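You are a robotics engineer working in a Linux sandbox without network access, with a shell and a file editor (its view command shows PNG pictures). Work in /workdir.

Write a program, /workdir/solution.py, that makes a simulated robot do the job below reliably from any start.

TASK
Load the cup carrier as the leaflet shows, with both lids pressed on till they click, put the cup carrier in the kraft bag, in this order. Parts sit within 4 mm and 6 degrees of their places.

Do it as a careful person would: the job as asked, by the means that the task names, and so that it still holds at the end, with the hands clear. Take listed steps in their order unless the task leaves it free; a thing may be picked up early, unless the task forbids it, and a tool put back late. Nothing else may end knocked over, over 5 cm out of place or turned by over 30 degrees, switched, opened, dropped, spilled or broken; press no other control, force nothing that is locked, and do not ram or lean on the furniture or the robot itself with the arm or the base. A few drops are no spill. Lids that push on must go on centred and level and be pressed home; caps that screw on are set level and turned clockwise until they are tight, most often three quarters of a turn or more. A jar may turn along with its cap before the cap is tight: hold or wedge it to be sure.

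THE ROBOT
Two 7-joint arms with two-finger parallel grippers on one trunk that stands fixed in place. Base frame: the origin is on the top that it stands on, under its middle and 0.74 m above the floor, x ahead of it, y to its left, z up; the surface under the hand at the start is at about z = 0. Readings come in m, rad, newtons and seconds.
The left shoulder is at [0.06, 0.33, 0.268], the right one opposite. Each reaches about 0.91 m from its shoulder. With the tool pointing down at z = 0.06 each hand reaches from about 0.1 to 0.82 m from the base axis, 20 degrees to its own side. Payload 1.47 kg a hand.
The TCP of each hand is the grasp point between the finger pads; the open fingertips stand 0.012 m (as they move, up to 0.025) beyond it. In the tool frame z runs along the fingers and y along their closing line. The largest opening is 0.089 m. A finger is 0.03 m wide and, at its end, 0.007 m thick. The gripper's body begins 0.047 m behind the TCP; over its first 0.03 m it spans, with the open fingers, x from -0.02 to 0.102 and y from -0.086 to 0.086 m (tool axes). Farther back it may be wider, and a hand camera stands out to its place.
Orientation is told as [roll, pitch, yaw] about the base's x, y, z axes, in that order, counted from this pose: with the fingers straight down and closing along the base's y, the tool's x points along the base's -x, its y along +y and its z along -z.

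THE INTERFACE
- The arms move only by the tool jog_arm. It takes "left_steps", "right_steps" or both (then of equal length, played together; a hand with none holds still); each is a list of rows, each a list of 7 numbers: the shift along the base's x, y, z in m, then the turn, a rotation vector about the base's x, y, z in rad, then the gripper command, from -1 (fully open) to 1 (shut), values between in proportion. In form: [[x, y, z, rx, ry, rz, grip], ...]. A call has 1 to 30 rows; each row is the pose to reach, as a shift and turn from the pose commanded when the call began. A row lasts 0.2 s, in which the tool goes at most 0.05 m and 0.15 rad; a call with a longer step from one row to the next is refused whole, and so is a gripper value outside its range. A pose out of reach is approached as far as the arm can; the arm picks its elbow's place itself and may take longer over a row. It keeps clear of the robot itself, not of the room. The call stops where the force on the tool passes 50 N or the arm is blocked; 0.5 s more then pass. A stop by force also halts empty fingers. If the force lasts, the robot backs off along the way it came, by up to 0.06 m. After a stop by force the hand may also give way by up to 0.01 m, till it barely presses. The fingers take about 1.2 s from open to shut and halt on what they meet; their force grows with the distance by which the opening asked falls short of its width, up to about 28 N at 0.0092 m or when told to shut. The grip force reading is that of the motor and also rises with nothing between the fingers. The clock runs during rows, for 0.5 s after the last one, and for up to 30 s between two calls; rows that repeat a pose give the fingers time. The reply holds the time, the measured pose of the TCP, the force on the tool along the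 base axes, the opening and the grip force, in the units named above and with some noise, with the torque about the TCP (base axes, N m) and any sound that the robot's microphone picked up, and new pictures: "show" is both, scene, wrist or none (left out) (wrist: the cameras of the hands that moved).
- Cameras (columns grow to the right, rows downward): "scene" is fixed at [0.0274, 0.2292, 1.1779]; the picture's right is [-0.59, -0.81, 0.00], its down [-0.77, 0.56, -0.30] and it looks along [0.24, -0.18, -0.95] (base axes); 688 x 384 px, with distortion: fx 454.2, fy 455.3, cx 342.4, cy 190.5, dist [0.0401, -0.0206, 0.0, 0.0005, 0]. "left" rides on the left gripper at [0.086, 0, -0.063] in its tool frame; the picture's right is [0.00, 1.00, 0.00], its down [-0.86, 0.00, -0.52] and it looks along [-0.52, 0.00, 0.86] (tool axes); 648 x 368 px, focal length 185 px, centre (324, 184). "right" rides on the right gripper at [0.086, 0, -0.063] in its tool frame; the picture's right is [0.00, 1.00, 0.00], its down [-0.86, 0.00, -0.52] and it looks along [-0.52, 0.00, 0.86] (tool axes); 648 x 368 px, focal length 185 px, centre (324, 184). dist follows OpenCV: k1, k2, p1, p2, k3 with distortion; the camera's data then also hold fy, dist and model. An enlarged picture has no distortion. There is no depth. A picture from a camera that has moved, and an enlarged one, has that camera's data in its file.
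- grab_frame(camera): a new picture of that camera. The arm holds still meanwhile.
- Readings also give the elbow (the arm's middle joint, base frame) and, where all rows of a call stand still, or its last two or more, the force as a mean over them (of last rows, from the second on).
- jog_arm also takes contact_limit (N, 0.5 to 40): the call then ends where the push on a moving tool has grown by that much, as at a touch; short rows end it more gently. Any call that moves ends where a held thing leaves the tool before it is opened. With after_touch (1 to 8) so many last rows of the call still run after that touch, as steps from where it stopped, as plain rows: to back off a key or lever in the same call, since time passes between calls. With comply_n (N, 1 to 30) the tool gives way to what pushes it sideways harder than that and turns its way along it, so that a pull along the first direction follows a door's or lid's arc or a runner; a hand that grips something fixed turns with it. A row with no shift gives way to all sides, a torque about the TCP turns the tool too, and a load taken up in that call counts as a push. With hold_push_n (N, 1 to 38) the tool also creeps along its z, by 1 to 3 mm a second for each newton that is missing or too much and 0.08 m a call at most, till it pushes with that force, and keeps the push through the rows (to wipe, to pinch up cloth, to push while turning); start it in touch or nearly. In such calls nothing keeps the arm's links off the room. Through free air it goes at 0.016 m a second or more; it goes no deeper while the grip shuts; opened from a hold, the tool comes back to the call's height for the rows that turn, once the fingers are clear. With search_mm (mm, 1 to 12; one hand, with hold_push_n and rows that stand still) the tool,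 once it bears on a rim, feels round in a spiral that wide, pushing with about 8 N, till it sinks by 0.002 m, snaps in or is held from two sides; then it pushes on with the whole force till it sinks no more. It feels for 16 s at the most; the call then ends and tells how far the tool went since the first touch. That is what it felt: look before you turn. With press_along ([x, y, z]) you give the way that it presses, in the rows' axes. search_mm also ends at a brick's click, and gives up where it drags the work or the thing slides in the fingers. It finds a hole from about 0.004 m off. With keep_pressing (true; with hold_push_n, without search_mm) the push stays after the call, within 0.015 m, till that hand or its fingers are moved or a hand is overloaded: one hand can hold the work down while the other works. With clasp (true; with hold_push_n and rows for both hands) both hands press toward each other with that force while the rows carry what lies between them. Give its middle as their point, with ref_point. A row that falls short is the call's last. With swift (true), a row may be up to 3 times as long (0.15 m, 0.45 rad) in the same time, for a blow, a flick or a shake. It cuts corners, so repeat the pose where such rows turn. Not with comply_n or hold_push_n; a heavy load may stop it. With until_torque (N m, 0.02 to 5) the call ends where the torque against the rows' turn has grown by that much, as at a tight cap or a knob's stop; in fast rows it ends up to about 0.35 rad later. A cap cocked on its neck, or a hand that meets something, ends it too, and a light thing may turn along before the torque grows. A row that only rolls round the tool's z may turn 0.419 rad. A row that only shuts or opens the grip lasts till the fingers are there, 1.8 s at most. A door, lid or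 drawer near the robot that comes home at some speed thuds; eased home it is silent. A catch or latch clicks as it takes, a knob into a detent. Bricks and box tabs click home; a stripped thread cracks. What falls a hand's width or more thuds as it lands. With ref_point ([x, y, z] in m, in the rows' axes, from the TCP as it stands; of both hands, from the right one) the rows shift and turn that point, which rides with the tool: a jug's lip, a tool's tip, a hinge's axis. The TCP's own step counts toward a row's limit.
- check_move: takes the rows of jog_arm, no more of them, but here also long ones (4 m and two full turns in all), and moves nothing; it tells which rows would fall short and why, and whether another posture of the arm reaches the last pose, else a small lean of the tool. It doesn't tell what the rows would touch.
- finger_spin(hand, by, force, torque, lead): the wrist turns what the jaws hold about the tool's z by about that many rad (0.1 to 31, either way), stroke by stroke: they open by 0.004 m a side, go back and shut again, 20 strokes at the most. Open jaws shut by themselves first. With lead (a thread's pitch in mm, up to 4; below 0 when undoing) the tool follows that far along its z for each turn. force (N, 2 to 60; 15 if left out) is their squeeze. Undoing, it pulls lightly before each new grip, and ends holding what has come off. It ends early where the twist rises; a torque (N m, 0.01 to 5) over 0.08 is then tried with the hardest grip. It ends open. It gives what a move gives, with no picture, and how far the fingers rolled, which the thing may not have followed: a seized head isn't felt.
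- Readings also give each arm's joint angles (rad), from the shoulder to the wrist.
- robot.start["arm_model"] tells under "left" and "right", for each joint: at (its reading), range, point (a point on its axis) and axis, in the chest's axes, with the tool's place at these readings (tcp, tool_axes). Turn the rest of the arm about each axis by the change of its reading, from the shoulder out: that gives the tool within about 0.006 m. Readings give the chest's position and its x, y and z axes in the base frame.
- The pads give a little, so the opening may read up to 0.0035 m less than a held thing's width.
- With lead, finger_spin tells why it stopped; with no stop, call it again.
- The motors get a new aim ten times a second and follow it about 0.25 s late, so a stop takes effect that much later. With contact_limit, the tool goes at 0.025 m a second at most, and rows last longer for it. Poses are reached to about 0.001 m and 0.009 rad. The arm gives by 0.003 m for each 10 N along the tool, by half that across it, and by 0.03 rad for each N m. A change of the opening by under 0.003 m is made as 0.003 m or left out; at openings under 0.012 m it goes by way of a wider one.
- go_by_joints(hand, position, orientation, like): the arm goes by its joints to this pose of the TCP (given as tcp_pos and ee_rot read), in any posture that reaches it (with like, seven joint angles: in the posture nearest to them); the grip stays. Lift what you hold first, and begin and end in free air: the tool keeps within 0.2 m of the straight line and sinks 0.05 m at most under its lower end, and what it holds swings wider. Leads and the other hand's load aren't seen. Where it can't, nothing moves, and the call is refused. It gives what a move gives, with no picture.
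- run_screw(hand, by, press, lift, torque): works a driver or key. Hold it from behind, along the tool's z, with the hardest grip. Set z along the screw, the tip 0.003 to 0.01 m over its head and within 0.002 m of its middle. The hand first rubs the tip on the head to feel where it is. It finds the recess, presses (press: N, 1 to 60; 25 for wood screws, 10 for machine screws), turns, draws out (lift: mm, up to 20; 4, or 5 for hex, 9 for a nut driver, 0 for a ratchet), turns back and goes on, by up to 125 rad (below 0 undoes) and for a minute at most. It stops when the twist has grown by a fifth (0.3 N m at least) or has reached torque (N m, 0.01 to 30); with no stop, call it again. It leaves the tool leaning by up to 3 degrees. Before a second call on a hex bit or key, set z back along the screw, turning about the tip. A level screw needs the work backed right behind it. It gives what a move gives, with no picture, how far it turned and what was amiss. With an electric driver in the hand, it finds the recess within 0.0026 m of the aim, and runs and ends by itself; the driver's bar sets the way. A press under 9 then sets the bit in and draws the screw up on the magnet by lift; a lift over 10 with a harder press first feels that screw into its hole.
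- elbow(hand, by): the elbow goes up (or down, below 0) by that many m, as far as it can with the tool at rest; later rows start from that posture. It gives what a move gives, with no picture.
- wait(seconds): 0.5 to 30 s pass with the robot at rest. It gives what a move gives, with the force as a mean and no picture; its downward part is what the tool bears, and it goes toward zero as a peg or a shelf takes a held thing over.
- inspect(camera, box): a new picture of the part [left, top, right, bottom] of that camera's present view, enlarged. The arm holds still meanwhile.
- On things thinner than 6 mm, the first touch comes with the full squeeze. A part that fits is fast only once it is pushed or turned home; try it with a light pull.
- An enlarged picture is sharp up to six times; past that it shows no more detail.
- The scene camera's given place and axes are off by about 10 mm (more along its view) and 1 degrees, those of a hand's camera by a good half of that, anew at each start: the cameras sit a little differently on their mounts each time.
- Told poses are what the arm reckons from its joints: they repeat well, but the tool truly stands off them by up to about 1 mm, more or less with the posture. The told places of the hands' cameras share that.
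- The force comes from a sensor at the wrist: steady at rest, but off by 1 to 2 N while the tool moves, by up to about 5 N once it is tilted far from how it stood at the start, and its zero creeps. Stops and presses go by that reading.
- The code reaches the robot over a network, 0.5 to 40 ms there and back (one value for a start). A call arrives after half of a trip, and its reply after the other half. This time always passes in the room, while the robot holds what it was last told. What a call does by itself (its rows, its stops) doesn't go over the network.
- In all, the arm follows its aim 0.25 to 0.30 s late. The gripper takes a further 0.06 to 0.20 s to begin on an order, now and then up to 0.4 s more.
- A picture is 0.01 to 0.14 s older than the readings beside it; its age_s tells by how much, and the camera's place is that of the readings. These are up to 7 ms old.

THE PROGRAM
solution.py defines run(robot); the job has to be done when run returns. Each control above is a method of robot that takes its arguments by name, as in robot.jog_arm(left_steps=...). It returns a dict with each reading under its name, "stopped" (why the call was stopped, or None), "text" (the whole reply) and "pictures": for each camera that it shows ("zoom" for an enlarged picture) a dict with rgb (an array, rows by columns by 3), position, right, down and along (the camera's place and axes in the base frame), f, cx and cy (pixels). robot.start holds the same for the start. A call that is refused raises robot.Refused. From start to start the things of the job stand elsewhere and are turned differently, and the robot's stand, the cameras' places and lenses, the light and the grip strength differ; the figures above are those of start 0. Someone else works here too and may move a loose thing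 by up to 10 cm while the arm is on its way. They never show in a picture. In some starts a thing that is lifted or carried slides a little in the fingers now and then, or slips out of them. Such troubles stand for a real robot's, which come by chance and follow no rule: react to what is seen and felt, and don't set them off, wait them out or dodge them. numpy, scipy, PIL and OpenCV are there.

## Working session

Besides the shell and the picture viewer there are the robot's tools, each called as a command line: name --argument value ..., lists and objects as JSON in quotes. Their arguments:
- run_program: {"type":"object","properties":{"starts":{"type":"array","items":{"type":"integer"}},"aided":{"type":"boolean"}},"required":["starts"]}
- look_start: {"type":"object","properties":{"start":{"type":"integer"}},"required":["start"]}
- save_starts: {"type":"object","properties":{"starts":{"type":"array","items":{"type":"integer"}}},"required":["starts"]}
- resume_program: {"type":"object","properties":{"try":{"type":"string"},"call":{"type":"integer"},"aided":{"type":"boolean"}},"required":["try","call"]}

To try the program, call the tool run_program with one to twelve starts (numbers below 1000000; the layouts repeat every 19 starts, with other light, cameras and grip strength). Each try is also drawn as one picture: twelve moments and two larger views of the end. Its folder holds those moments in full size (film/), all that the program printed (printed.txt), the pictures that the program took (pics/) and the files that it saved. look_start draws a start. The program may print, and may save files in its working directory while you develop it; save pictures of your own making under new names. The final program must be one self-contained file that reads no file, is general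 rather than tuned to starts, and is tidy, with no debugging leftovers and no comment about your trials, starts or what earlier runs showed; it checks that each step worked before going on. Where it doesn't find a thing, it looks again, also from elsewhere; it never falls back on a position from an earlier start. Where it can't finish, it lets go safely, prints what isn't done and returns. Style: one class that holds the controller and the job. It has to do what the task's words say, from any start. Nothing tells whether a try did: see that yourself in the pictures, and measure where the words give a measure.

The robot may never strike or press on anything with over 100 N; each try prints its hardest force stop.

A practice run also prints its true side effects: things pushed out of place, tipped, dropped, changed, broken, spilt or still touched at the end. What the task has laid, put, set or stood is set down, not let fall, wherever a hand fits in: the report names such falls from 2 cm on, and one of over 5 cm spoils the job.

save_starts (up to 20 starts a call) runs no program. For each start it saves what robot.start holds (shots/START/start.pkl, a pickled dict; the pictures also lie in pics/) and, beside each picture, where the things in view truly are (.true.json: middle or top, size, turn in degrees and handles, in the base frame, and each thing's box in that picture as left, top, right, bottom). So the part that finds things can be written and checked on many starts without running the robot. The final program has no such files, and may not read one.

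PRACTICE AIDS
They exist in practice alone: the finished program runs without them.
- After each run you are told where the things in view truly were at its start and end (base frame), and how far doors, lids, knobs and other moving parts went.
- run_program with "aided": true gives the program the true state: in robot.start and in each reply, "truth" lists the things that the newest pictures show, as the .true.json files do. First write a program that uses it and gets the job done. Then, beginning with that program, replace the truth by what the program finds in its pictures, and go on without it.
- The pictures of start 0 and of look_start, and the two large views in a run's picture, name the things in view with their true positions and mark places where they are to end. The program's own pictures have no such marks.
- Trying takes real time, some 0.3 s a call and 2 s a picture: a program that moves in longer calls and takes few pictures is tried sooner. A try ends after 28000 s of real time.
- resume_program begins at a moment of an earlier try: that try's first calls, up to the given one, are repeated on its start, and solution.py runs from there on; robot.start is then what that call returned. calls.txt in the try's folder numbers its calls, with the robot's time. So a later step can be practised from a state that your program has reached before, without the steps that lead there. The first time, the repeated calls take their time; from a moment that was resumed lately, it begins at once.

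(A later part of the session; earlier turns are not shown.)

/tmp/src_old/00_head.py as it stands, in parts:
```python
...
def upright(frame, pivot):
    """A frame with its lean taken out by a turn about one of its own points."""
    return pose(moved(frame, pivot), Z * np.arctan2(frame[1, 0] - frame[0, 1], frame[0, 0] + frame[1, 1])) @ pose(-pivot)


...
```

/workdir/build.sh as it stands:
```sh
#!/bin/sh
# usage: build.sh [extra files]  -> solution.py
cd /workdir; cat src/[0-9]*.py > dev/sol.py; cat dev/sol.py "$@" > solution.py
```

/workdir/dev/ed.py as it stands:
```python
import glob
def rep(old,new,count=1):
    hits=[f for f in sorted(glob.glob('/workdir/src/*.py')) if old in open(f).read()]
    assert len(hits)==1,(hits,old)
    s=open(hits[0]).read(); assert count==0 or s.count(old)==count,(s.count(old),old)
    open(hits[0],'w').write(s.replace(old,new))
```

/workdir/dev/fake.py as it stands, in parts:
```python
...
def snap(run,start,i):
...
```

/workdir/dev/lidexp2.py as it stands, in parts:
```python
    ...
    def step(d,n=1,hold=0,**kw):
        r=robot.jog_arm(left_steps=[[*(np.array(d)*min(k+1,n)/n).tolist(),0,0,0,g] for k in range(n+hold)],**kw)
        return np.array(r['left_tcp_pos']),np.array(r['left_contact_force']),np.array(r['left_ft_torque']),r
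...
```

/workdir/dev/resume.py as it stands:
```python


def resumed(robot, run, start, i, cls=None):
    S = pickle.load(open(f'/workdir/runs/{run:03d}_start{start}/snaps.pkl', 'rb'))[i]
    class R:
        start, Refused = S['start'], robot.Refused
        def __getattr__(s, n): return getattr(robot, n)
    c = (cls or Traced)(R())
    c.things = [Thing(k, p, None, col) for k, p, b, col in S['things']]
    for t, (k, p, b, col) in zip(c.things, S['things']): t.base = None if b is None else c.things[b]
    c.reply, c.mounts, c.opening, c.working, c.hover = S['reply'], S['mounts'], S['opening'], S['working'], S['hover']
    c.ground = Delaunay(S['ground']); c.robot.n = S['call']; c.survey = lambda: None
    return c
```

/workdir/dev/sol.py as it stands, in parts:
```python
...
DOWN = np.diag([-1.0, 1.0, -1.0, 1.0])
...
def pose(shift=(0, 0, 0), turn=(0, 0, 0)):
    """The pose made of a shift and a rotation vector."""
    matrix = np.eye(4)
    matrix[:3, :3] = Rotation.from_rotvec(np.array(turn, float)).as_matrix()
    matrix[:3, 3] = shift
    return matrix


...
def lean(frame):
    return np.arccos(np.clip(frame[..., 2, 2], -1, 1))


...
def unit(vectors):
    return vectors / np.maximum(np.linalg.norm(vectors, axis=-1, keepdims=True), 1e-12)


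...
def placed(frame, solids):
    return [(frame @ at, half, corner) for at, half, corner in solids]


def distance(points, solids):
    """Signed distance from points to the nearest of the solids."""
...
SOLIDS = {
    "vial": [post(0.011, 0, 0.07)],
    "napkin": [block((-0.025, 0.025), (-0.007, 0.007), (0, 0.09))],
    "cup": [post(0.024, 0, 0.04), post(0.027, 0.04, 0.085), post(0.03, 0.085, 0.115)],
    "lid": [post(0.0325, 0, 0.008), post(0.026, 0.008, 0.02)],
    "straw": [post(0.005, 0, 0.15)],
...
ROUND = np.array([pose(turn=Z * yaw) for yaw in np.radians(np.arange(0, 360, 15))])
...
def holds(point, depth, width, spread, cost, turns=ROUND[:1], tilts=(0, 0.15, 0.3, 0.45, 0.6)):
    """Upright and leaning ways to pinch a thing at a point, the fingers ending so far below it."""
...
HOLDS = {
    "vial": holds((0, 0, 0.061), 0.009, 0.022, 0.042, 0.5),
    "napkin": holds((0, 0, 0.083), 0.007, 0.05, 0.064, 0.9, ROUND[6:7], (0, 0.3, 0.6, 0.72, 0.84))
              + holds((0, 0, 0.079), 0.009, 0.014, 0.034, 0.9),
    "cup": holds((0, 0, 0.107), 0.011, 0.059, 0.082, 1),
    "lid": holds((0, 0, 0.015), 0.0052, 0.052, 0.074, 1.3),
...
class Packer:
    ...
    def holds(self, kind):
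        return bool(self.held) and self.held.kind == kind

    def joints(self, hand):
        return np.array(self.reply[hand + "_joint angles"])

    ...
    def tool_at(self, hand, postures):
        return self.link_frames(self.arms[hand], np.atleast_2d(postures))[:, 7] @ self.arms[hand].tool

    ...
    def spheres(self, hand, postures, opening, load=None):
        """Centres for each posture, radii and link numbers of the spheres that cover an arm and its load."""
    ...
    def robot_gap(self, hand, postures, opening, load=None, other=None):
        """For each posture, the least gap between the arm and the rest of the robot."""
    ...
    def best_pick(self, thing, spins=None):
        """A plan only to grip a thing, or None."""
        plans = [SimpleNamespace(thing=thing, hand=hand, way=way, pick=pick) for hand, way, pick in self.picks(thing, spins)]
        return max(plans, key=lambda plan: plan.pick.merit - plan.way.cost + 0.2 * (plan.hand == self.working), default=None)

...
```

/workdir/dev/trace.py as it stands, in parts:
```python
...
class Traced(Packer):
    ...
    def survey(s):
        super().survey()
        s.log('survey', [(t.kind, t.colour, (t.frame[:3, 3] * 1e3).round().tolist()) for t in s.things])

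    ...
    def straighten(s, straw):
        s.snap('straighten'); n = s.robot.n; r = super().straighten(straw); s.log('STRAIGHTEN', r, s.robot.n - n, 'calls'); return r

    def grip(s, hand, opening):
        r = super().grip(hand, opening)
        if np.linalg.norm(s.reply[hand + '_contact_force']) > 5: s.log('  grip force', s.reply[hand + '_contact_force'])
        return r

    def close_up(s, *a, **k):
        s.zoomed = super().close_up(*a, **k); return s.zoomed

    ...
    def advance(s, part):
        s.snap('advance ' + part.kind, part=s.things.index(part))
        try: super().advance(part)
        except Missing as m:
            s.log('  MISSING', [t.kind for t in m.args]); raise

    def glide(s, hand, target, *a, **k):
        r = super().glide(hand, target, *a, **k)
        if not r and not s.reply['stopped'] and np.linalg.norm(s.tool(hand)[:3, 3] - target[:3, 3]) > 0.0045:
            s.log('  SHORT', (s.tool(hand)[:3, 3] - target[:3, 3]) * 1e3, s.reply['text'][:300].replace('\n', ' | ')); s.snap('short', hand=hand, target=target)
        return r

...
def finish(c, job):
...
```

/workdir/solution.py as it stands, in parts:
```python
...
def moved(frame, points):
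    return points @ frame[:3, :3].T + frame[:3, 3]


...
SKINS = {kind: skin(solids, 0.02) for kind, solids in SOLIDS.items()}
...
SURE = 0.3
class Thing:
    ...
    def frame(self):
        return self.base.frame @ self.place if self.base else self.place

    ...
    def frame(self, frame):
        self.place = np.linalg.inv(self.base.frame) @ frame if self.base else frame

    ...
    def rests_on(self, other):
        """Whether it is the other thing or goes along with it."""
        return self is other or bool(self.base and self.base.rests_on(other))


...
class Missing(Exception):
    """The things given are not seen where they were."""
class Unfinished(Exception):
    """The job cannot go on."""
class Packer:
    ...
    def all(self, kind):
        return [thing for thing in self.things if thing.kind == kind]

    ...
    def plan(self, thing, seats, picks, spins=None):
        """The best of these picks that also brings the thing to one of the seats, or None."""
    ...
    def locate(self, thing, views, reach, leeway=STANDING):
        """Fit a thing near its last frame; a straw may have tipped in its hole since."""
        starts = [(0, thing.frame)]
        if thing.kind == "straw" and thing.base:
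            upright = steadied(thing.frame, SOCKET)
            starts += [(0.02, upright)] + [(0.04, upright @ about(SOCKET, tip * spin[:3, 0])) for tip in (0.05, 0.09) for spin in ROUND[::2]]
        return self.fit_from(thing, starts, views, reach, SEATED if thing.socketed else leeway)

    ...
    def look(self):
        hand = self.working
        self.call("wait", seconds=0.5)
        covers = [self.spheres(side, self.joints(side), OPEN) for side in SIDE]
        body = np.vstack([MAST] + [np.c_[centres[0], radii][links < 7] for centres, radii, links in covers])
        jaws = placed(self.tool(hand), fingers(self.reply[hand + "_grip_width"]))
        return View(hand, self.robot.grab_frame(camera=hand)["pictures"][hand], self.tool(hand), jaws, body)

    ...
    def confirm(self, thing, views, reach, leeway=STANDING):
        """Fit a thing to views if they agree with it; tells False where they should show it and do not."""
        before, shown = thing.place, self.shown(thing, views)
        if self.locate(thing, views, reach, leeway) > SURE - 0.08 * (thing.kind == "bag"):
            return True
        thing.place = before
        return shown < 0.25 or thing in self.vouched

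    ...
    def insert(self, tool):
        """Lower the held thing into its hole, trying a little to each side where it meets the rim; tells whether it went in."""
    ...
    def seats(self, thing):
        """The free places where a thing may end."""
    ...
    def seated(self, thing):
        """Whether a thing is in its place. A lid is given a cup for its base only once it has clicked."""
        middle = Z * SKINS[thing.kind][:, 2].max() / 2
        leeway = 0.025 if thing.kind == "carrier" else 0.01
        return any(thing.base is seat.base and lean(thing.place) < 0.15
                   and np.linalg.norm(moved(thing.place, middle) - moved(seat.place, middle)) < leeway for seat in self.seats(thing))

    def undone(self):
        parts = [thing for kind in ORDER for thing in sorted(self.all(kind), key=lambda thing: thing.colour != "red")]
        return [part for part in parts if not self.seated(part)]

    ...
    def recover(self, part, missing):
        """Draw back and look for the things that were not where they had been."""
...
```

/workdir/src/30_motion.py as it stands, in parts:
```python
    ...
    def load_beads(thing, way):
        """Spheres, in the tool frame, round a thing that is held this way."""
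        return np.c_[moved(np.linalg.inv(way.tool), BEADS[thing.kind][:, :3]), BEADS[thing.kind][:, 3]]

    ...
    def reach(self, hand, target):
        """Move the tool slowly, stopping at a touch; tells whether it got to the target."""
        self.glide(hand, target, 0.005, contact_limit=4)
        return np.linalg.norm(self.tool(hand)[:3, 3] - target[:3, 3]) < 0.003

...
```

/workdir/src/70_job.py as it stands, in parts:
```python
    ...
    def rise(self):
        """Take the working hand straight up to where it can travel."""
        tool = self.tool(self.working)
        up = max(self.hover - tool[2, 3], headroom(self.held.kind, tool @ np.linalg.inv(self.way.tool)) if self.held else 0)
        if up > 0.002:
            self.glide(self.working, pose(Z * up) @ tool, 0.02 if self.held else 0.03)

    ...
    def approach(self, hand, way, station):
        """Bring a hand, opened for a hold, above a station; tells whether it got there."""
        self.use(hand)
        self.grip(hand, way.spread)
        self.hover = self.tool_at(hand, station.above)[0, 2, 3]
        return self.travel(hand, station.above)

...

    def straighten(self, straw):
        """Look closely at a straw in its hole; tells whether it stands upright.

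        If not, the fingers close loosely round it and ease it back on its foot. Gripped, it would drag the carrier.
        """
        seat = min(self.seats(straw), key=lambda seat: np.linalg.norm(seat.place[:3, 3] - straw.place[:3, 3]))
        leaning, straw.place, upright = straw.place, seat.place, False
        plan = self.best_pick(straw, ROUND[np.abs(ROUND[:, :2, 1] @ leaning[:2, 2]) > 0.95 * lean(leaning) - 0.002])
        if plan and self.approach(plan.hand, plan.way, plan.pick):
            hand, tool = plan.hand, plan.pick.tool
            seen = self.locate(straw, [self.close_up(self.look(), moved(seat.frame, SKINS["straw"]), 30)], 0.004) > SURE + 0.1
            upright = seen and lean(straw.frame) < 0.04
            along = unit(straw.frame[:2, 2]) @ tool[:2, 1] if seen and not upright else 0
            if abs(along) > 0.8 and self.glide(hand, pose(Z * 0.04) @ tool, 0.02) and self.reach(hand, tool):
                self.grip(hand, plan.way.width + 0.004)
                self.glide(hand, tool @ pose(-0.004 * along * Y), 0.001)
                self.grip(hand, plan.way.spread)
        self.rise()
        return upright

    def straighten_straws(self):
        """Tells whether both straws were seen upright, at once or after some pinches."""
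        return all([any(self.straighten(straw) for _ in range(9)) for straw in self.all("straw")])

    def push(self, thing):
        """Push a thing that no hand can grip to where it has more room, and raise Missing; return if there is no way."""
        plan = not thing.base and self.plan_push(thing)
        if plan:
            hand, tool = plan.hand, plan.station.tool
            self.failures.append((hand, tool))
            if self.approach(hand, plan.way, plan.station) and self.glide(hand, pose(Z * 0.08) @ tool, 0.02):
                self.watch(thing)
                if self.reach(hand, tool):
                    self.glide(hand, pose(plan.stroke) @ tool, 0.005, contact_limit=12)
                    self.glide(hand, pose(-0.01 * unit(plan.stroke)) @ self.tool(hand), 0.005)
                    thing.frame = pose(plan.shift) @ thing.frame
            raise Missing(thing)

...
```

resume_program --try "061_start153" --call 391 --aided true

```text
start 153: the program ran to its end; ended at 1248 s after 555 calls; force stops 0; side effects: none; picture: runs/070_start153/film.png
truly, at the start (base frame, m): cup carrier middle [0.315, -0.249, 0.089], turned -103.0 degrees; black tea cup middle [0.352, -0.047, 0.058], turned 69.0 degrees; syrup vial middle [0.094, 0.166, 0.035], turned -49.0 degrees; green tea cup middle [0.244, 0.286, 0.058], turned -59.0 degrees; syrup vial middle [0.365, 0.191, 0.035], turned -105.0 degrees; paper-wrapped straw middle [0.423, 0.115, 0.08], turned -84.0 degrees; paper-wrapped straw middle [0.373, 0.109, 0.08], turned -84.0 degrees; napkin bundle middle [0.298, 0.101, 0.05], turned -174.0 degrees; sip lid middle [0.075, -0.171, 0.01], turned 110.0 degrees; sip lid middle [0.24, -0.079, 0.01], turned 123.0 degrees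; kraft bag middle [0.259, -0.51, 0.075]
truly, at the end (base frame, m): cup carrier middle [0.273, -0.508, 0.089], turned -92.0 degrees; black tea cup middle [0.257, -0.455, 0.07], turned 30.0 degrees; syrup vial middle [0.308, -0.559, 0.047], turned -38.0 degrees; green tea cup middle [0.254, -0.558, 0.07], turned -180.0 degrees; syrup vial middle [0.311, -0.461, 0.047], turned -109.0 degrees; paper-wrapped straw middle [0.305, -0.594, 0.087], turned -36.0 degrees; paper-wrapped straw middle [0.312, -0.43, 0.087], turned -107.0 degrees; napkin bundle middle [0.31, -0.509, 0.057], turned 88.0 degrees; sip lid middle [0.257, -0.455, 0.132], turned -4.0 degrees; sip lid middle [0.254, -0.558, 0.132], turned 66.0 degrees; kraft bag middle [0.279, -0.504, 0.075]
(True, 'lpTpT') [([261, -510], -91.0)] [0, 0] | 
tipped [([262, -509], -90.0)] [6, 0] | (True, 'TplpT') [([262, -509], -90.0)] [0, 0] | 
tipped [([261, -508], -90.0)] [0, 0] | (True, 'TT') [([261, -508], -90.0)] [0, 0] | 
tipped [([262, -509], -91.0)] [5, 5] | (True, 'lpTpT') [([262, -509], -91.0)] [0, 0] | 
tipped [([263, -515], -92.0)] [0, 0] | (True, 'TT') [([263, -514], -92.0)] [0, 0] | 
tipped [([264, -508], -92.0)] [5, 4] | (True, 'lpTlpT') [([266, -508], -92.0)] [0, 0] | 
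tipped [([270, -505], -94.0)] [0, 4] | (False, 'lllllllllT') [([270, -505], -94.0)] [0, 4] | 
tipped [([270, -506], -91.0)] [0, 0] | (True, 'TT') [([270, -506], -91.0)] [0, 0] | 
tipped [([271, -506], -91.0)] [5, 5] | (False, 'lplllllllllT') [([271, -506], -91.0)] [6, 4] | 
tipped [([272, -506], -91.0)] [6, 0] | (False, 'Tlllllppll') [([272, -506], -91.0)] [4, 0] | 
tipped [([273, -508], -92.0)] [5, 0] |
```

```bash
cd /workdir && grep -v "snap#\|STRAIGHTEN\|fit#" runs/070_start153/trace.txt | cut -c1-160 | head -120
```

```text
 404   592       before along -5.3 across 1.4 tilt 6 yaw -111 tool along 0.2 w 43.9
 406   594       after  along 0.7 across -0.6 tilt 0 yaw -111 tool along 0.2 w 13.9
 408   595       before along 1.7 across -0.6 tilt 1 yaw -110 tool along 4.0 w 13.9
 410   596       after  along -0.3 across 0.4 tilt 0 yaw -110 tool along 4.0 w 43.9
 424   613       before along 3.7 across -1.4 tilt 5 yaw -19 tool along -1.0 w 43.9
 426   614       after  along -2.3 across -4.4 tilt 0 yaw -19 tool along -1.0 w 13.9
 428   616       before along -2.3 across -4.4 tilt 0 yaw -20 tool along -4.1 w 13.9
 430   617       after  along -1.3 across -4.4 tilt 0 yaw -20 tool along -3.8 w 43.9
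 464   665       before along -4.4 across 3.3 tilt 6 yaw -17 tool along -0.3 w 43.9
 466   667       after  along -0.2 across 4.7 tilt 4 yaw -16 tool along -0.1 w 13.9
 468   668       before along 1.9 across 4.0 tilt 3 yaw -14 tool along 3.8 w 13.9
 470   670       after  along 1.9 across 4.0 tilt 4 yaw -14 tool along 3.8 w 43.9
 484   688       before along 4.4 across 0.4 tilt 4 yaw -14 tool along 0.4 w 43.9
 486   689       after  along 0.1 across -0.6 tilt 0 yaw -14 tool along 0.5 w 13.9
 488   690       before along -0.9 across -0.3 tilt 1 yaw -15 tool along -4.5 w 13.9
 490   692       after  along 0.1 across -0.6 tilt 0 yaw -15 tool along -4.4 w 43.9
 549   778       before along 2.6 across -1.0 tilt 5 yaw -109 tool along 0.4 w 43.9
 551   780       after  along -3.0 across 0.6 tilt 1 yaw -108 tool along 0.1 w 13.9
 553   782       before along -3.7 across 1.3 tilt 0 yaw -108 tool along -3.8 w 13.9
 555   783       after  along -3.7 across 1.3 tilt 0 yaw -108 tool along -3.9 w 43.9
 569   801       before along -2.8 across 1.9 tilt 5 yaw -20 tool along 0.1 w 43.9
 571   803       after  along 2.0 across -1.1 tilt 0 yaw -20 tool along -0.0 w 13.9
 573   804       before along 2.0 across -1.1 tilt 0 yaw -20 tool along 3.6 w 13.9
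 575   806       after  along 2.0 across -1.1 tilt 0 yaw -20 tool along 3.5 w 43.9
 592   832   SHORT [  0.    4.5 -12.1] time: 832.2 | left_tcp_pos: [-0.2695, 0.4476, 0.4998] | left_ee_rot: [0.002, 0.0, 0.985] | left_contact_force: [0.5, -0.1
 634   886       before along -3.8 across 1.8 tilt 4 yaw -108 tool along 0.3 w 43.9
 636   888       after  along 1.6 across 2.4 tilt 0 yaw -108 tool along 0.4 w 13.9
 638   889       before along 1.5 across 2.4 tilt 0 yaw -108 tool along 3.8 w 13.9
 640   891       after  along 1.5 across 2.4 tilt 0 yaw -108 tool along 3.9 w 43.9
 659   913       before along -5.8 across 1.0 tilt 5 yaw -20 tool along -0.2 w 43.9
 661   915       after  along -0.7 across 3.7 tilt 2 yaw -20 tool along -0.2 w 13.9
 663   916       before along 1.8 across 1.8 tilt 1 yaw -20 tool along 4.1 w 13.9
 665   918       after  along 0.9 across 2.1 tilt 0 yaw -20 tool along 4.2 w 43.9
 682   943   SHORT [ -8.3  -0.4 -14.7] time: 942.6 | left_tcp_pos: [-0.2695, 0.4476, 0.4998] | left_ee_rot: [0.002, 0.0, 0.985] | left_contact_force: [0.6, -0.1
 789  1070       before along 10.4 across 8.0 tilt 5 yaw -103 tool along -0.5 w 43.9
 791  1072       after  along 3.2 across 7.8 tilt 1 yaw -104 tool along -0.4 w 13.9
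 793  1073       before along 4.4 across 11.7 tilt 3 yaw -104 tool along 3.2 w 13.9
 795  1075       after  along 5.8 across 12.0 tilt 4 yaw -104 tool along 3.3 w 43.9
 899  1199       before along -6.8 across -9.4 tilt 1 yaw -35 tool along -0.3 w 43.9
 901  1200       after  along -4.0 across -8.8 tilt 1 yaw -35 tool along -0.3 w 13.9
 903  1202       before along -2.3 across -9.8 tilt 4 yaw -35 tool along 4.3 w 13.9
 905  1204       after  along -2.3 across -9.8 tilt 4 yaw -35 tool along 4.3 w 43.9
 914  1213       before along -2.3 across -9.8 tilt 4 yaw -35 tool along -0.2 w 43.9
 916  1215       after  along -4.6 across -9.6 tilt 2 yaw -35 tool along -0.2 w 13.9
 918  1216       before along -6.8 across -9.4 tilt 1 yaw -35 tool along -3.9 w 13.9
 920  1218       after  along -3.9 across -12.4 tilt 4 yaw -35 tool along -3.7 w 43.9
```

```bash
cd /workdir && python - <<'E'
import sys; sys.path.insert(0,'dev')
from ed import rep
rep('''    def watch(self, thing):
        """Measure a thing from where the hand stands, and see that those around it are still in place."""
        view, missing, places = self.look(), [], {other: other.place for other in self.things}
        for other in self.things:
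            if not (other.base or other.kind == "leaflet" or other is self.held or np.linalg.norm(other.frame[:2, 3] - thing.frame[:2, 3]) > 0.3):
                if not self.confirm(other, [view], 0.006):
                    missing.append(other)
                if not thing.rests_on(other) or other.kind == "bag" and other is not thing:
                    other.place = places[other]
        if missing:
            raise Missing(*missing)
        if thing.kind == "bag":
''','''    def look_round(self, thing):
        """A view from where the hand stands; raises Missing unless all on the table near a thing is still in place."""
        view, missing = self.look(), []
        for other in self.things:
            if not (other.base or other.kind == "leaflet" or other is self.held or np.linalg.norm(other.frame[:2, 3] - thing.frame[:2, 3]) > 0.3):
                place = other.place
                if not self.confirm(other, [view], 0.006):
                    missing.append(other)
                if not thing.rests_on(other) or other.kind == "bag" and other is not thing:
                    other.place = place
        if missing:
            raise Missing(*missing)
        return view

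    def watch(self, thing):
        """Look round and measure a thing closely; gives the whole view."""
        places = {other: other.place for other in self.things}
        view = self.look_round(thing)
        if thing.kind == "bag":
''')
rep('''        seat = min(self.seats(straw), key=lambda seat: np.linalg.norm(seat.place[:3, 3] - straw.place[:3, 3]))
        leaning,''','''        seat = min(self.seats(straw), key=lambda seat: np.linalg.norm(seat.place[:3, 3] - straw.place[:3, 3]))
        leaning,''')
rep('''            hand, tool = plan.hand, plan.pick.tool
            seen = self.locate(straw, [self.close_up(self.look(), moved(seat.frame, SKINS["straw"]), 30)], 0.004) > SURE + 0.1
''','''            hand, tool, view = plan.hand, plan.pick.tool, self.look_round(straw)
            seen = self.locate(straw, [self.close_up(view, moved(seat.frame, SKINS["straw"]), 30)], 0.004) > SURE + 0.1
''')
rep('''    def straighten_straws(self):
        """Tells whether both straws were seen upright, at once or after some pinches."""
        return all([any(self.straighten(straw) for _ in range(9)) for straw in self.all("straw")])

''','')
rep('''    def pack(self):
        self.survey()
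        while self.undone():
            part = self.undone()[0]
            if not self.tries[part]:
                self.vouched, self.failures = [], []
                if part.kind == "carrier" and not self.held:
                    self.straighten_straws()
            self.tries[part] += 1
            if self.tries[part] > 14:
                raise Unfinished(f"a {part.kind} does not go into its place")
            try:
                self.advance(part)
            except Missing as missing:
                self.recover(part, list(missing.args))
            except self.robot.Refused:
                self.recover(part, [])
        if not self.straighten_straws():
            print("A straw was not seen to stand upright in its hole.")
''','''    def attempt(self, step, part):
        """Do a step for a part and give what it tells, or recover where it is upset."""
        try:
            return step(part)
        except Missing as missing:
            self.recover(part, list(missing.args))
        except self.robot.Refused:
            self.recover(part, [])
        return False

    def straighten_straws(self):
        """Tells whether both straws were seen upright, at once or after some tries."""
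        return all([any(self.attempt(self.straighten, straw) for _ in range(9) if self.seated(straw)) for straw in self.all("straw")])

    def pack(self):
        self.survey()
        while self.undone():
            part = self.undone()[0]
            if not self.tries[part]:
                self.vouched, self.failures = [], []
            self.tries[part] += 1
            if self.tries[part] > 14:
                raise Unfinished(f"a {part.kind} does not go into its place")
            self.attempt(self.advance, part)
            if self.seated(part) and all(other.kind == "carrier" for other in self.undone()):
                if not self.straighten_straws() and not self.undone():
                    print("A straw was not seen to stand upright in its hole.")
''')
E
./build.sh dev/trace.py; python -c "import ast;ast.parse(open('/workdir/solution.py').read())"
```

```text
(no output)
```

```bash
cd /workdir && python - <<'E'
import sys; sys.path.insert(0,'dev')
from ed import rep
s=open('src/70_job.py').read()
a=s.index('    def straighten(self, straw):'); b=s.index('    def push(self, thing):')
s=s[:a]+'''    def straighten(self, straw):
        """Look closely at a straw in its hole; tells whether it stands upright.

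        If not, the fingers close loosely round it and ease it back on its foot. Gripped, it would drag the carrier.
        """
        seat = min(self.seats(straw), key=lambda seat: np.linalg.norm(seat.place[:3, 3] - straw.place[:3, 3]))
        leaning, straw.place = straw.place, seat.place
        plan = self.best_pick(straw, ROUND[np.abs(ROUND[:, :2, 1] @ leaning[:2, 2]) > 0.95 * lean(leaning) - 0.002])
        if not (plan and self.approach(plan.hand, plan.way, plan.pick)):
            return False
        if self.locate(straw, [self.close_up(self.look_round(straw), moved(seat.frame, SKINS["straw"]), 30)], 0.004) < SURE + 0.1:
            straw.place = seat.place
            return False
        if lean(straw.frame) < 0.04:
            return True
        hand, tool = plan.hand, plan.pick.tool
        along = unit(straw.frame[:2, 2]) @ tool[:2, 1]
        if abs(along) > 0.8 and self.glide(hand, pose(Z * 0.04) @ tool, 0.02) and self.reach(hand, tool):
            self.grip(hand, plan.way.width + 0.004)
            self.glide(hand, tool @ pose(-0.004 * along * Y), 0.001)
            self.grip(hand, plan.way.spread)
        self.rise()
        return False

'''+s[b:]
open('src/70_job.py','w').write(s)
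rep('''            if self.seated(part) and all(other.kind == "carrier" for other in self.undone()):
''','''            if self.seated(part) and not self.held and all(other.kind == "carrier" for other in self.undone()):
''')
E
./build.sh dev/trace.py; grep -n "SURE\b" src/12_edges.py; cat src/12_edges.py src/20_kin.py
```

```text
146:SURE = 0.3

# ---------------------------------------------------------------------------------- their edges

# An edge point has a place, a tangent, a direction in which its mix of colours (tone) rises, a
# direction from which it can be seen (none for the flank of a round body) and a weight for the
# opposite contrast, which an outline can have. Round things are drawn with their x toward the eye.
EDGE = np.dtype([(name, float, 3) for name in ("point", "tangent", "rise", "facing", "tone")] + [("flip", float)])
WHITE, KRAFT, AMBER = np.array([0, 0.4, 0.6]), np.array([0.4, 0.6, 0]), np.array([0, 1.5, -1.5])
RED = np.array([1, -1, 0])


def edge(point, tangent, rise, facing, tone, flip):
    edges = np.zeros(len(point), EDGE)
    for name, value in zip(EDGE.names, (point, tangent, rise, facing, tone, flip)):
        edges[name] = value
    return edges


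def ring(radius, height, tone, centre=(0, 0), side=0, flip=0.0):
    """A level circle with more of the tone inside or above it: all of it, its near (1) or its far side (-1)."""
    angles = np.linspace(-1.3, 1.3, int(8 + radius * 400)) if side else np.arange(0, 1, 1 / int(12 + radius * 800)) * 2 * np.pi
    out = np.c_[np.cos(angles), np.sin(angles), 0 * angles] * (side or 1)
    return edge(radius * out + (*centre, height), np.cross(Z, out), Z if side > 0 else -out, out if side > 0 else Z, tone, flip)


def beneath(edges):
    """The same edges as seen from below."""
    edges["facing"] = -Z
    return edges


def ends(top, foot, height, top_tone, foot_tone):
    """What a round body with these radii shows of its two ends once it lies on its side."""
    upper = ring(top, height, -top_tone, side=1, flip=0.4)
    upper["facing"] = unit(upper["facing"] - 2 * Z)
    return np.concatenate([upper, beneath(ring(foot, 0, foot_tone, side=-1, flip=0.4))])


def flanks(low, high, tone, flip=0.5):
    """Both outlines of a round body between two (radius, height) pairs."""
    radius, height = np.linspace(low, high, int(3 + (high[1] - low[1]) * 200))[1:-1].T
    slope = (high[0] - low[0]) / (high[1] - low[1])
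    return np.concatenate([edge(np.c_[0 * radius, side * radius, height], (0, side * slope, 1), -side * Y, 0, tone, flip) for side in (1, -1)])


def line(start, end, rise, facing, tone, flip=0.0, trim=0.003):
    along = unit(np.subtract(end, start))
    count = int(2 + 55 * np.linalg.norm(np.subtract(end, start)) ** 0.75)
    return edge(np.linspace(start + trim * along, end - trim * along, count), along, rise, facing, tone, flip)


def square(x, y, height, tone, centre=(0, 0), facing=(0, 1), flip=0.0, trim=0.003):
    """A level rectangle with more of the tone inside, seen from a mix of (outside, above)."""
    corners = np.array([(x, y, 0), (-x, y, 0), (-x, -y, 0), (x, -y, 0), (x, y, 0)]) + (*centre, height)
    return np.concatenate([line(start, end, -out, facing[0] * out + facing[1] * Z, tone, flip, trim)
                           for start, end, out in zip(corners, corners[1:], (Y, -X, -Y, X))])


def uprights(x, y, low, high, tone):
    """The upright edges of a thin slab that lies along x, as seen on its faces and, from nearly straight on, on its ends."""
    return np.concatenate([line((end * x, face * y, low), (end * x, face * y, high), rise, facing, tone, 0.5)
                           for end, face in product((1, -1), repeat=2) for rise, facing in ((-end * X, face * Y), (-face * Y, end * X / 8))])


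def turned(frame, edges):
    edges = edges.copy()
    edges["point"] = moved(frame, edges["point"])
    for name in ("tangent", "rise", "facing"):
        edges[name] = edges[name] @ frame[:3, :3].T
    return edges


# The first list of each kind holds the edges that the search looks for, the second those that only sharpen the fit.
CURVES = {
    "vial": ([ring(0.0113, 0.069, WHITE, flip=0.4)],
             [ring(0.0113, 0.0557, WHITE - AMBER, side=1), flanks((0.0113, 0.056), (0.0113, 0.069), WHITE),
              flanks((0.0108, 0), (0.0108, 0.056), AMBER, 0.2), ring(0.0108, 0.0013, AMBER, side=1, flip=0.2),
              ends(0.0113, 0.0108, 0.069, WHITE, AMBER)]),
    "cup": ([ring(0.0303, 0.115, WHITE, flip=0.4), ring(0.0252, 0.115, -WHITE), ring(0.0224, 0.115, WHITE), ring(0.0079, 0.115, -WHITE)],
            [ring(0.0285, 0.102, WHITE, side=1), ring(0.0277, 0.0866, -WHITE, side=1), ring(0.0263, 0.0594, WHITE, side=1),
             flanks((0.0263, 0.06), (0.0277, 0.086), WHITE), flanks((0.0225, 0), (0.0256, 0.058), -WHITE),
             ends(0.0303, 0.0225, 0.115, WHITE, -WHITE)]),
    "lid": ([ring(0.0322, 0.0057, WHITE, flip=0.3), ring(0.0038, 0.015, -WHITE, flip=0.4)],
            [ring(0.0322, 0, WHITE, side=1, flip=0.5), ring(0.0249, 0.0197, WHITE, flip=0.5), ring(0.0208, 0.0197, -WHITE, flip=0.5),
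             beneath(ring(0.0325, 0, WHITE, flip=0.3)), beneath(ring(0.0038, 0.0145, -WHITE, flip=0.4)),
             beneath(ring(0.0263, 0.0058, -WHITE, side=-1, flip=0.3))]),
    "straw": ([ring(0.0043, 0.15, WHITE, flip=0.4)],
              [ring(0.005, band + side * 0.0039, side * WHITE, side=1) for band in (0.0239, 0.1261) for side in (1, -1)]
              + [flanks((0.005, low), (0.005, high), WHITE) for low, high in ((0, 0.02), (0.028, 0.122), (0.13, 0.15))]
              + [ring(0.0045, 0.001, WHITE, side=1, flip=0.4), ends(0.0045, 0.0045, 0.15, WHITE, WHITE)]),
    "napkin": ([square(0.025, 0.007, 0.0894, WHITE, flip=0.4, trim=0.002)],
               [square(0.025, 0.007, 0.0565, WHITE, facing=(1, 0)), square(0.025, 0.007, 0.0335, -WHITE, facing=(1, 0)),
                square(0.025, 0.007, 0, WHITE, facing=(1, 0), flip=0.4), uprights(0.025, 0.007, 0.056, 0.09, WHITE),
                uprights(0.025, 0.007, 0, 0.0335, WHITE)]),
    "stand": ([square(0.095, 0.0275, 0.0393, KRAFT, trim=0.008)], [square(0.095, 0.0275, 0.0005, AMBER, facing=(1, 0), trim=0.008)]),
    "carrier": ([square(0.097, 0.057, 0.0494, KRAFT), square(0.027, 0.009, 0.0494, -KRAFT, (0, 0.036))]
                + [ring(radius, 0.0494, -KRAFT, (side * x, y)) for side in (1, -1)
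                   for x, y, radius in ((0.049, 0.036, 0.0119), (0.08, 0.036, 0.0061), (0.0515, -0.0175, 0.0265))],
                [ring(0.0335, 0.0504, -side * RED, (side * 0.0515, -0.0175)) for side in (1, -1)]
                + [line((x, -0.049, 0.177), (x, 0.021, 0.177), -np.sign(x) * X, Z, KRAFT, 0.4, 0.01) for x in (0.003, -0.003)]),
    "bag": ([square(0.079, 0.118, 0.0005, AMBER / 2 + KRAFT / 2)], [square(0.0905, 0.132, 0.16, 3 * KRAFT, flip=1)]),
    "leaflet": ([turned(BOARD, square(0.21, 0.1485, 0, WHITE, (0, 0.1485), trim=0.006))], []),
}
EDGES = {kind: np.concatenate(first + second) for kind, (first, second) in CURVES.items()}


def facing_edges(kind, eye):
    """The edges of a thing that face an eye, both in its own frame."""
    edges, far = EDGES[kind].copy(), np.hypot(*eye[:2]) + 1e-9
    if kind in ("vial", "cup", "lid", "straw"):
        flank = ~edges["facing"].any(1)
        points, tangents = edges["point"][flank], edges["tangent"][flank]
        sine = (points[:, 1] + tangents[:, 1] * (eye[2] - points[:, 2])) / far
        edges["point"][flank, :2] = points[:, 1:2] * np.c_[sine, np.sqrt(np.maximum(1 - sine ** 2, 0))]
        edges["facing"][flank] = (np.abs(sine) < 0.8)[:, None] * unit(X + Z * eye[2] / far)
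        edges = turned(pose(turn=Z * np.arctan2(eye[1], eye[0])), edges)
    sight = unit(eye - edges["point"])
    return edges[((sight * edges["facing"]).sum(1) > 0.1) & (np.abs((sight * edges["tangent"]).sum(1)) < 0.97)]


def rests(kind, leans, heights=(0,), axes=(X,)):
    """Frames of a thing that leans so much, its middle over the origin and its lowest point at one of the heights."""
    frames = []
    for angle, height, axis in product(leans, heights, axes):
        points = moved(pose(turn=axis * angle), EDGES[kind]["point"])
        frames.append(pose((*-(points.min(0) + points.max(0))[:2] / 2, height - points[:, 2].min()), axis * angle))
    return frames


# How a thing that has fallen may have come to rest, other than standing on the table: (flat, propped up).
SHELVES, LEDGES, SLANTS = (0.04, 0.05), (0, 0.013, 0.026, 0.04), np.arange(0.25, 1.55, 0.25)
FALLEN = {
    "vial": (rests("vial", [np.pi / 2], (0, *SHELVES)) + rests("vial", [0], SHELVES), rests("vial", [*SLANTS, *SLANTS + 1.5], LEDGES)),
    "napkin": (rests("napkin", [np.pi / 2], (0, *SHELVES), (X, Y)) + rests("napkin", [0], SHELVES), rests("napkin", SLANTS, LEDGES, (X, Y))),
    "cup": (rests("cup", [1.503]), rests("cup", [*SLANTS, 1.75, 2], LEDGES[:2])),
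    "lid": (rests("lid", [np.pi], (0, *SHELVES)) + rests("lid", [0], SHELVES), rests("lid", [*SLANTS, *SLANTS + 1.45], LEDGES)),
    "straw": (rests("straw", [np.pi / 2], (0, *SHELVES)), rests("straw", np.arange(0.2, 1.55, 0.1), LEDGES[:2])),
}

# How freely a fit may shift a thing along x, y and z and turn it about them; in the fingers, those of the tool.
STANDING = np.array([0.005, 0.005, 1e-6, 1e-6, 1e-6, 0.05])
NEARBY = np.array([0.005, 0.005, 0.002, 1e-6, 1e-6, 0.05])
SEATED = np.array([0.002, 0.002, 0.001, 0.025, 0.025, 0.01])
PROPPED = np.array([0.005, 0.005, 0.005, 0.1, 0.1, 0.05])
GRIPPED = np.array([0.0015, 0.00015, 0.0015, 0.002, 0.03, 0.002])
SURE = 0.3

    # ------------------------------------------------------------------------------ kinematics

    def build_arm(self, hand):
        """The arm's joints, tool and cover of spheres with all joints at zero, in the base frame."""
        model = self.robot.start["arm_model"][hand]
        chest = pose(self.reply["chest position"])
        chest[:3, :3] = np.transpose(self.reply["chest axes"])
        tool = pose(model["tcp"])
        tool[:3, :3] = Rotation.from_matrix(np.transpose(model["tool_axes"])).as_matrix()
        low, high = np.transpose(model["range"])
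        arm = SimpleNamespace(points=moved(chest, np.array(model["point"])), tool=chest @ tool, low=low, high=high,
                              axes=unit(np.array(model["axis"]) @ chest[:3, :3].T))
        frames = self.link_frames(arm, -np.array([model["at"]]))[0]
        arm.points = np.array([moved(frame, point) for frame, point in zip(frames, arm.points)])
        arm.axes = np.einsum("nij,nj->ni", frames[:7, :3, :3], arm.axes)
        arm.tool = frames[7] @ arm.tool
        arm.shoulder = arm.points[1]
        covers = [beads(start, end, radius) for _, start, end, radius in LINKS]
        arm.beads = np.vstack(covers) * [1, SIDE[hand], 1, 1] + np.r_[arm.shoulder, 0]
        arm.links = np.repeat([link[0] for link in LINKS], [len(cover) for cover in covers])
        return arm

    @staticmethod
    def link_frames(arm, postures):
        """For each posture, how the base and the seven links have moved from the zero posture."""
        frames = [np.tile(np.eye(4), (len(postures), 1, 1))]
        for point, axis, angles in zip(arm.points, arm.axes, postures.T):
            cross = np.cross(np.eye(3), axis)
            joint = frames[0].copy()
            joint[:, :3, :3] += np.sin(angles)[:, None, None] * cross + (1 - np.cos(angles))[:, None, None] * (cross @ cross)
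            joint[:, :3, 3] = point - joint[:, :3, :3] @ point
            frames.append(frames[-1] @ joint)
        return np.stack(frames, 1)

    def tool_at(self, hand, postures):
        return self.link_frames(self.arms[hand], np.atleast_2d(postures))[:, 7] @ self.arms[hand].tool

    def solve(self, hand, tools, seeds, rounds=45):
        """Postures near the seeds that reach the tool poses, and which of them do."""
        arm, postures = self.arms[hand], np.array(seeds, float)
        for _ in range(rounds):
            frames = self.link_frames(arm, postures)
            reached = frames[:, 7] @ arm.tool
            axes = np.einsum("nkij,kj->nki", frames[:, :7, :3, :3], arm.axes)
            points = np.einsum("nkij,kj->nki", frames[:, :7, :3, :3], arm.points) + frames[:, :7, :3, 3]
            error = np.c_[tools[..., :3, 3] - reached[:, :3, 3], 0.3 * turn_between(reached, tools)]
            effect = np.concatenate([np.cross(axes, reached[:, None, :3, 3] - points), 0.3 * axes], 2)
            normal = np.swapaxes(effect, 1, 2) @ effect + 1e-4 * np.eye(6)
            step = (effect @ np.linalg.solve(normal, error[..., None]))[..., 0]
            step /= np.maximum(1, np.abs(step).max(1, keepdims=True) / 0.3)
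            postures = np.clip(postures + step, arm.low + 0.05, arm.high - 0.05)
        return postures, np.linalg.norm(error, axis=1) < 5e-4

    def plain_posture(self, hand, tool):
        """The elbow-up posture for a tool pose, or None."""
        offset = tool[:3, 3] - self.arms[hand].shoulder
        bearing = -SIDE[hand] * np.arctan2(offset[1], offset[0])
        postures, good = self.solve(hand, tool, [[bearing, 0, 0, 1.6, 0, 1.6, roll] for roll in (-2, 0, 2)])
        return min(postures[good], key=lambda q: abs(q[2]) + abs(q[4]), default=None)

    def folded(self, hand, bearing, reach, height, roll=0.0):
        """A posture with the tool upright, so far from the shoulder on a bearing counted outward."""
        arm = self.arms[hand]
        tool = pose(arm.shoulder * [1, 1, 0] + [reach, 0, height], Z * np.pi) @ DOWN
        posture = self.solve(hand, tool, [[0, 0, 0, 1.6, 0, 1.6, 0]])[0][0]
        return posture + [-bearing, 0, 0, 0, 0, 0, roll]

    # ------------------------------------------------------------------------------ clearance

    def spheres(self, hand, postures, opening, load=None):
        """Centres for each posture, radii and link numbers of the spheres that cover an arm and its load."""
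        arm = self.arms[hand]
        extra = hand_beads(opening) if load is None else np.vstack([hand_beads(opening), load])
        cover = np.vstack([arm.beads, np.c_[moved(arm.tool, extra[:, :3]), extra[:, 3]]])
        links = np.r_[arm.links, np.full(len(extra), 7)]
        frames = self.link_frames(arm, np.atleast_2d(postures))
        centres = np.concatenate([cover[links == k, :3] @ np.swapaxes(frames[:, k, :3, :3], 1, 2) + frames[:, k, None, :3, 3]
                                  for k in range(8)], 1)
        return centres, cover[:, 3], links

    def robot_gap(self, hand, postures, opening, load=None, other=None):
        """For each posture, the least gap between the arm and the rest of the robot."""
        centres, radii, links = self.spheres(hand, postures, opening, load)
        far, far_radii, _ = self.spheres(OTHER[hand], self.joints(OTHER[hand]) if other is None else other, OPEN)
        fixed = np.vstack([MAST, np.c_[far[0], far_radii]])
        moving = links > 1
        apart = links[moving, None] - links >= np.where(links[moving, None] == 7, 3, 4)
        reach = radii[moving, None] + np.r_[np.where(links < 5, radii, -1), fixed[:, 3]]
        reach[:, :len(links)][~apart] = -1
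        return np.array([(cdist(own[moving], np.vstack([own, fixed[:, :3]])) - reach).min() for own in centres])

    def room_gap(self, hand, postures, opening, solids, load=None, first_link=3, last_link=7):
        """For each posture, the least gap between these links of the arm and the solids."""
        centres, radii, links = self.spheres(hand, postures, opening, load)
        chosen = (links >= first_link) & (links <= last_link)
        return (distance(centres[:, chosen], solids) - radii[chosen]).min(1)
```

```bash
cd /workdir && ls runs | grep "start150\|start131"; d=$(ls -d runs/*start150 | tail -1); sed -n '/TAKE carrier/,/shifted\|done/p' $d/trace.txt | head -40 | cut -c1-200; sed -n 182,200p $d/calls.txt
```

```text
060_start131
061_start150
 172   242 TAKE carrier right lean 9 margins 0.22 1.00 [  92.7 -203.1   -0. ] -> None
 181   274    fit#53 zoom carrier q 0.78 n 266 d [ 0.   0.4 -0.2] [ 0. -0. -0.] err [-0.1 -0.2 -0.7] tilt 0.0/0
 185   277    fit#56 zoom carrier q 0.79 n 250 d [ 0.   0.2 -0.2] [-0.   0.  -0.1] err [-0.1  0.1 -0.7] tilt 0.0/0
 189   292 PUT carrier None width 0.0060
 194   307    fit#57 HELD carrier q 0.70 d [-1.  -0.1 -1.7] [-0.  13.   0.1] err [-1.5 -1.  -0.4] tilt 13.1/13
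 194   307   NOT IN [ 175.6 -186.5  199.4] lean 13.1
 194   307   MISSING []
 195   308   snap#4 advance cup
 195   308 PUT carrier None width 0.0060
 201   331    fit#58 HELD carrier q 0.70 d [-0.  -0.  -0.2] [ 0.1 -0.2 -0.1] err [ 0.9  0.8 -0.6] tilt 0.6/0
 203   341    jog_arm stopped in row 21 (right hand): the force on the tool changed by as much as was asked; the commanded pose now  [] [ 191.3 -168.9  171.1] [-0.7, -0.3, 0.9] 0.006
 208   346    fit#61 zoom carrier q 0.77 n 243 d [ 0.2  0.3 -0.1] [-0. -0. -0.] err [-0.4  0.5 -0.6] tilt 0.0/0
 208   346   done [ 199.6 -160.4    0. ] lean 0.0
 384   570 TAKE carrier right lean 17 margins 1.00 0.90 [ 199.2 -161.8    0. ] -> bag
 393   587    fit#147 zoom carrier q 0.58 n 129 d [-0.2 -0.2  0.2] [-0.  -0.   0.2] err [-0.6  0.3 -0.3] tilt 0.0/0
 397   590    fit#149 zoom carrier q 0.56 n 122 d [ 0.  -0.3 -0.2] [0. 0. 0.] err [-0.8  0.5 -0.7] tilt 0.0/0
 401   606 PUT carrier bag width 0.0060
 408   630    fit#150 HELD carrier q 0.58 d [ 0.3 -0.1 -0.3] [-0.  -0.4  0. ] err [0.5 0.9 0.5] tilt 0.3/0
 410   643    jog_arm stopped in row 30 (right hand): the force on the tool changed by as much as was asked; the commanded pose now  [] [ 251.1 -510.5  175.7] [0.4, 0.0, -5.8] 0.006
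 415   648    fit#152 zoom carrier q 0.65 n 131 d [ 0.1 -1.1 -3.6] [-0.   0.  -0.4] err [-0.4 -0.2 -3.1] tilt 0.0/0
 415   648   done [12.8 -1.1  1. ] lean 0.0
182 276.4 s jog_arm
183 277.4 s wait
184 277.4 s grab_frame
185 277.5 s inspect
186 279.7 s jog_arm
187 281.2 s jog_arm
188 285.9 s jog_arm
189 292.5 s jog_arm
190 299.1 s jog_arm
191 305.7 s jog_arm
192 306.7 s wait
193 306.8 s grab_frame
194 306.8 s inspect
195 308.3 s jog_arm
196 316.8 s jog_arm
197 323.3 s jog_arm
198 329.9 s jog_arm
199 331.0 s wait
200 331.0 s grab_frame
```

```bash
cd /workdir && grep -n "snap#" runs/061_start150/trace.txt | head; cat > /tmp/x10.py <<'E'


class Watch(Traced):
    def jog(s, hand, changes, **k):
        super().jog(hand, changes, **k)
        if s.holds('carrier'):
            r = s.robot.grab_frame(camera='scene'); T = r['truth']; s.robot.grab_frame(camera=hand)
            T = T + s.robot.truth
            t = [t for t in T if t['name'] == 'cup carrier'][0]
            load = s.load_beads(s.held, s.way)
            print(s.robot.n, t['centre'], t.get('tilt'), t['yaw'], s.reply[hand + '_tcp_pos'], s.reply[hand + '_contact_force'], s.reply[hand + '_ft_torque'], s.reply[hand + '_joint angles'], 'gap %.3f' % s.robot_gap(hand, s.joints(hand)[None], 0.006, load)[0])
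    def put(s, plan):
        super().put(plan); raise SystemError


def run(robot):
    run_, start, i = map(int, open('/tmp/which').read().split())
    c = resumed(robot, run_, start, i, Watch); finish(c, c.work)
E
echo "61 150 3" > /tmp/which; ./build.sh dev/trace.py dev/resume.py /tmp/x10.py
```

```text
2:  96   114   snap#0 advance vial
12: 121   174   snap#1 advance vial
22: 146   205   snap#2 advance napkin
32: 172   242   snap#3 advance cup
40: 195   308   snap#4 advance cup
46: 208   346   snap#5 advance cup
56: 237   391   snap#6 advance cup
66: 262   423   snap#7 advance lid
76: 293   455   snap#8 advance lid
86: 324   492   snap#9 advance straw
```

resume_program --try "061_start150" --call 172 --aided true

```text
start 150: the program ran to its end; ended at 314 s after 30 calls; force stops 0; side effects: carrier is still touched; picture: runs/071_start150/film.png
truly, at the start (base frame, m): cup carrier middle [0.094, -0.202, 0.089], turned 3.0 degrees; black tea cup middle [0.269, -0.034, 0.058], turned -148.0 degrees; syrup vial middle [0.402, 0.242, 0.035], turned 128.0 degrees; green tea cup middle [0.203, 0.234, 0.058], turned 52.0 degrees; syrup vial middle [0.057, 0.137, 0.035], turned 116.0 degrees; paper-wrapped straw middle [0.375, 0.077, 0.08], turned -111.0 degrees; paper-wrapped straw middle [0.328, 0.094, 0.08], turned -111.0 degrees; napkin bundle middle [0.258, 0.121, 0.05], turned 159.0 degrees; sip lid middle [0.115, -0.001, 0.01], turned 41.0 degrees; sip lid middle [0.321, -0.267, 0.01], turned 32.0 degrees; kraft bag middle [0.259, -0.51, 0.075]; leaflet middle [0.54, 0.014, 0.133], turned -92.0 degrees
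truly, at the end (base frame, m): cup carrier middle [0.189, -0.172, 0.286], turned 135.0 degrees; black tea cup middle [0.269, -0.034, 0.058], turned -148.0 degrees; syrup vial middle [0.123, -0.169, 0.253], turned -141.0 degrees; green tea cup middle [0.203, 0.234, 0.058], turned 52.0 degrees; syrup vial middle [0.193, -0.239, 0.255], turned 139.0 degrees; paper-wrapped straw middle [0.375, 0.077, 0.08], turned -111.0 degrees; paper-wrapped straw middle [0.328, 0.094, 0.08], turned -111.0 degrees; napkin bundle middle [0.161, -0.2, 0.264], turned 135.0 degrees; sip lid middle [0.115, -0.001, 0.01], turned 41.0 degrees; sip lid middle [0.321, -0.267, 0.01], turned 32.0 degrees; kraft bag middle [0.259, -0.51, 0.075]; straw stand middle [0.304, 0.103, 0.02], turned 159.0 degrees
190 [0.093, -0.204, 0.095] 0 3.0 [0.0935, -0.2186, 0.1798] [-0.4, 0.0, -1.2] [-0.04, -0.06, 0.0] [1.286, -1.314, 0.058, 2.988, 0.009, 1.62, -0.328] gap -0.004
193 [0.093, -0.203, 0.279] 0 3.0 [0.0935, -0.2181, 0.3644] [-0.5, 0.9, -2.5] [0.09, -0.05, -0.08] [1.272, -1.075, 0.037, 2.377, -0.017, 1.984, -0.339] gap -0.003
196 [0.124, -0.176, 0.294] 17 69.0 [0.155, -0.1891, 0.3684] [-0.3, 0.8, -0.8] [0.04, -0.05, -0.08] [1.738, -1.086, -0.199, 2.37, -0.339, 1.902, -1.225] gap 0.016
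199 [0.189, -0.172, 0.286] 14 135.0 [0.2102, -0.1493, 0.363] [0.1, 0.5, -1.1] [-0.04, -0.01, -0.02] [2.178, -1.272, -0.464, 2.344, -0.637, 1.909, -2.164] gap 0.109
not in carrier 202
Traceback (most recent call last):
  File "solution.py", line 1667, in advance
    elif not self.put(plan):
             ~~~~~~~~^^^^^^
  File "solution.py", line 1925, in put
    super().put(plan); raise SystemError
                       ^^^^^^^^^^^^^^^^^
SystemError
```

```bash
cd /workdir && cat > /tmp/t39.py <<'E'
import sys; sys.path.insert(0,'dev')
from fake import *
from sol import *
c,S=snap(61,150,4)
hand='right'
way=[w for w in HOLDS['carrier'] if abs(lean(w.tool@DOWN)-0.15)<0.01]
q=np.array([[1.286, -1.314, 0.058, 2.988, 0.009, 1.62, -0.328],[1.272, -1.075, 0.037, 2.377, -0.017, 1.984, -0.339],[1.738, -1.086, -0.199, 2.37, -0.339, 1.902, -1.225],[2.178, -1.272, -0.464, 2.344, -0.637, 1.909, -2.164]])
for w in way:
    f=c.tool_at(hand,q[1])[0]@np.linalg.inv(w.tool)
    if lean(f)<0.03 and f[0,0]>0: c.way.tool=w.tool
load=c.load_beads(c.held,c.way)
for a,b in zip(q,q[1:]):
    P=np.linspace(a,b,11); print((c.robot_gap(hand,P,0.006,load)*1e3).round(0))
    out=[]
    for p in P:
        ce,r,l=c.spheres(hand,p,0.006); fr=c.tool_at(hand,p)[0]@np.linalg.inv(c.way.tool)
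        d=distance(ce[0][l<5],placed(fr,SOLIDS['carrier']))-r[l<5]; out.append((round(d.min()*1e3),int(l[l<5][d.argmin()])))
    print(out)
E
python /tmp/t39.py
```

```text
[-5. -5. -3. -0.  6. 10.  3. -0. -0. -0. -4.]
[(-2, 0), (-1, 0), (0, 0), (1, 0), (3, 0), (10, 0), (19, 0), (19, 0), (18, 0), (14, 2), (3, 2)]
[ -4.  -4.  -1.  -5. -11. -12. -10.  -3.   6.  17.  15.]
[(3, 2), (-1, 2), (1, 2), (-3, 1), (-14, 1), (-16, 1), (-9, 1), (1, 1), (10, 1), (16, 1), (20, 1)]
[ 15.  14.  15.  21.  29.  40.  53.  68.  84.  98. 110.]
[(20, 1), (18, 1), (14, 1), (16, 1), (25, 1), (38, 1), (54, 1), (71, 1), (88, 1), (102, 1), (114, 1)]
```

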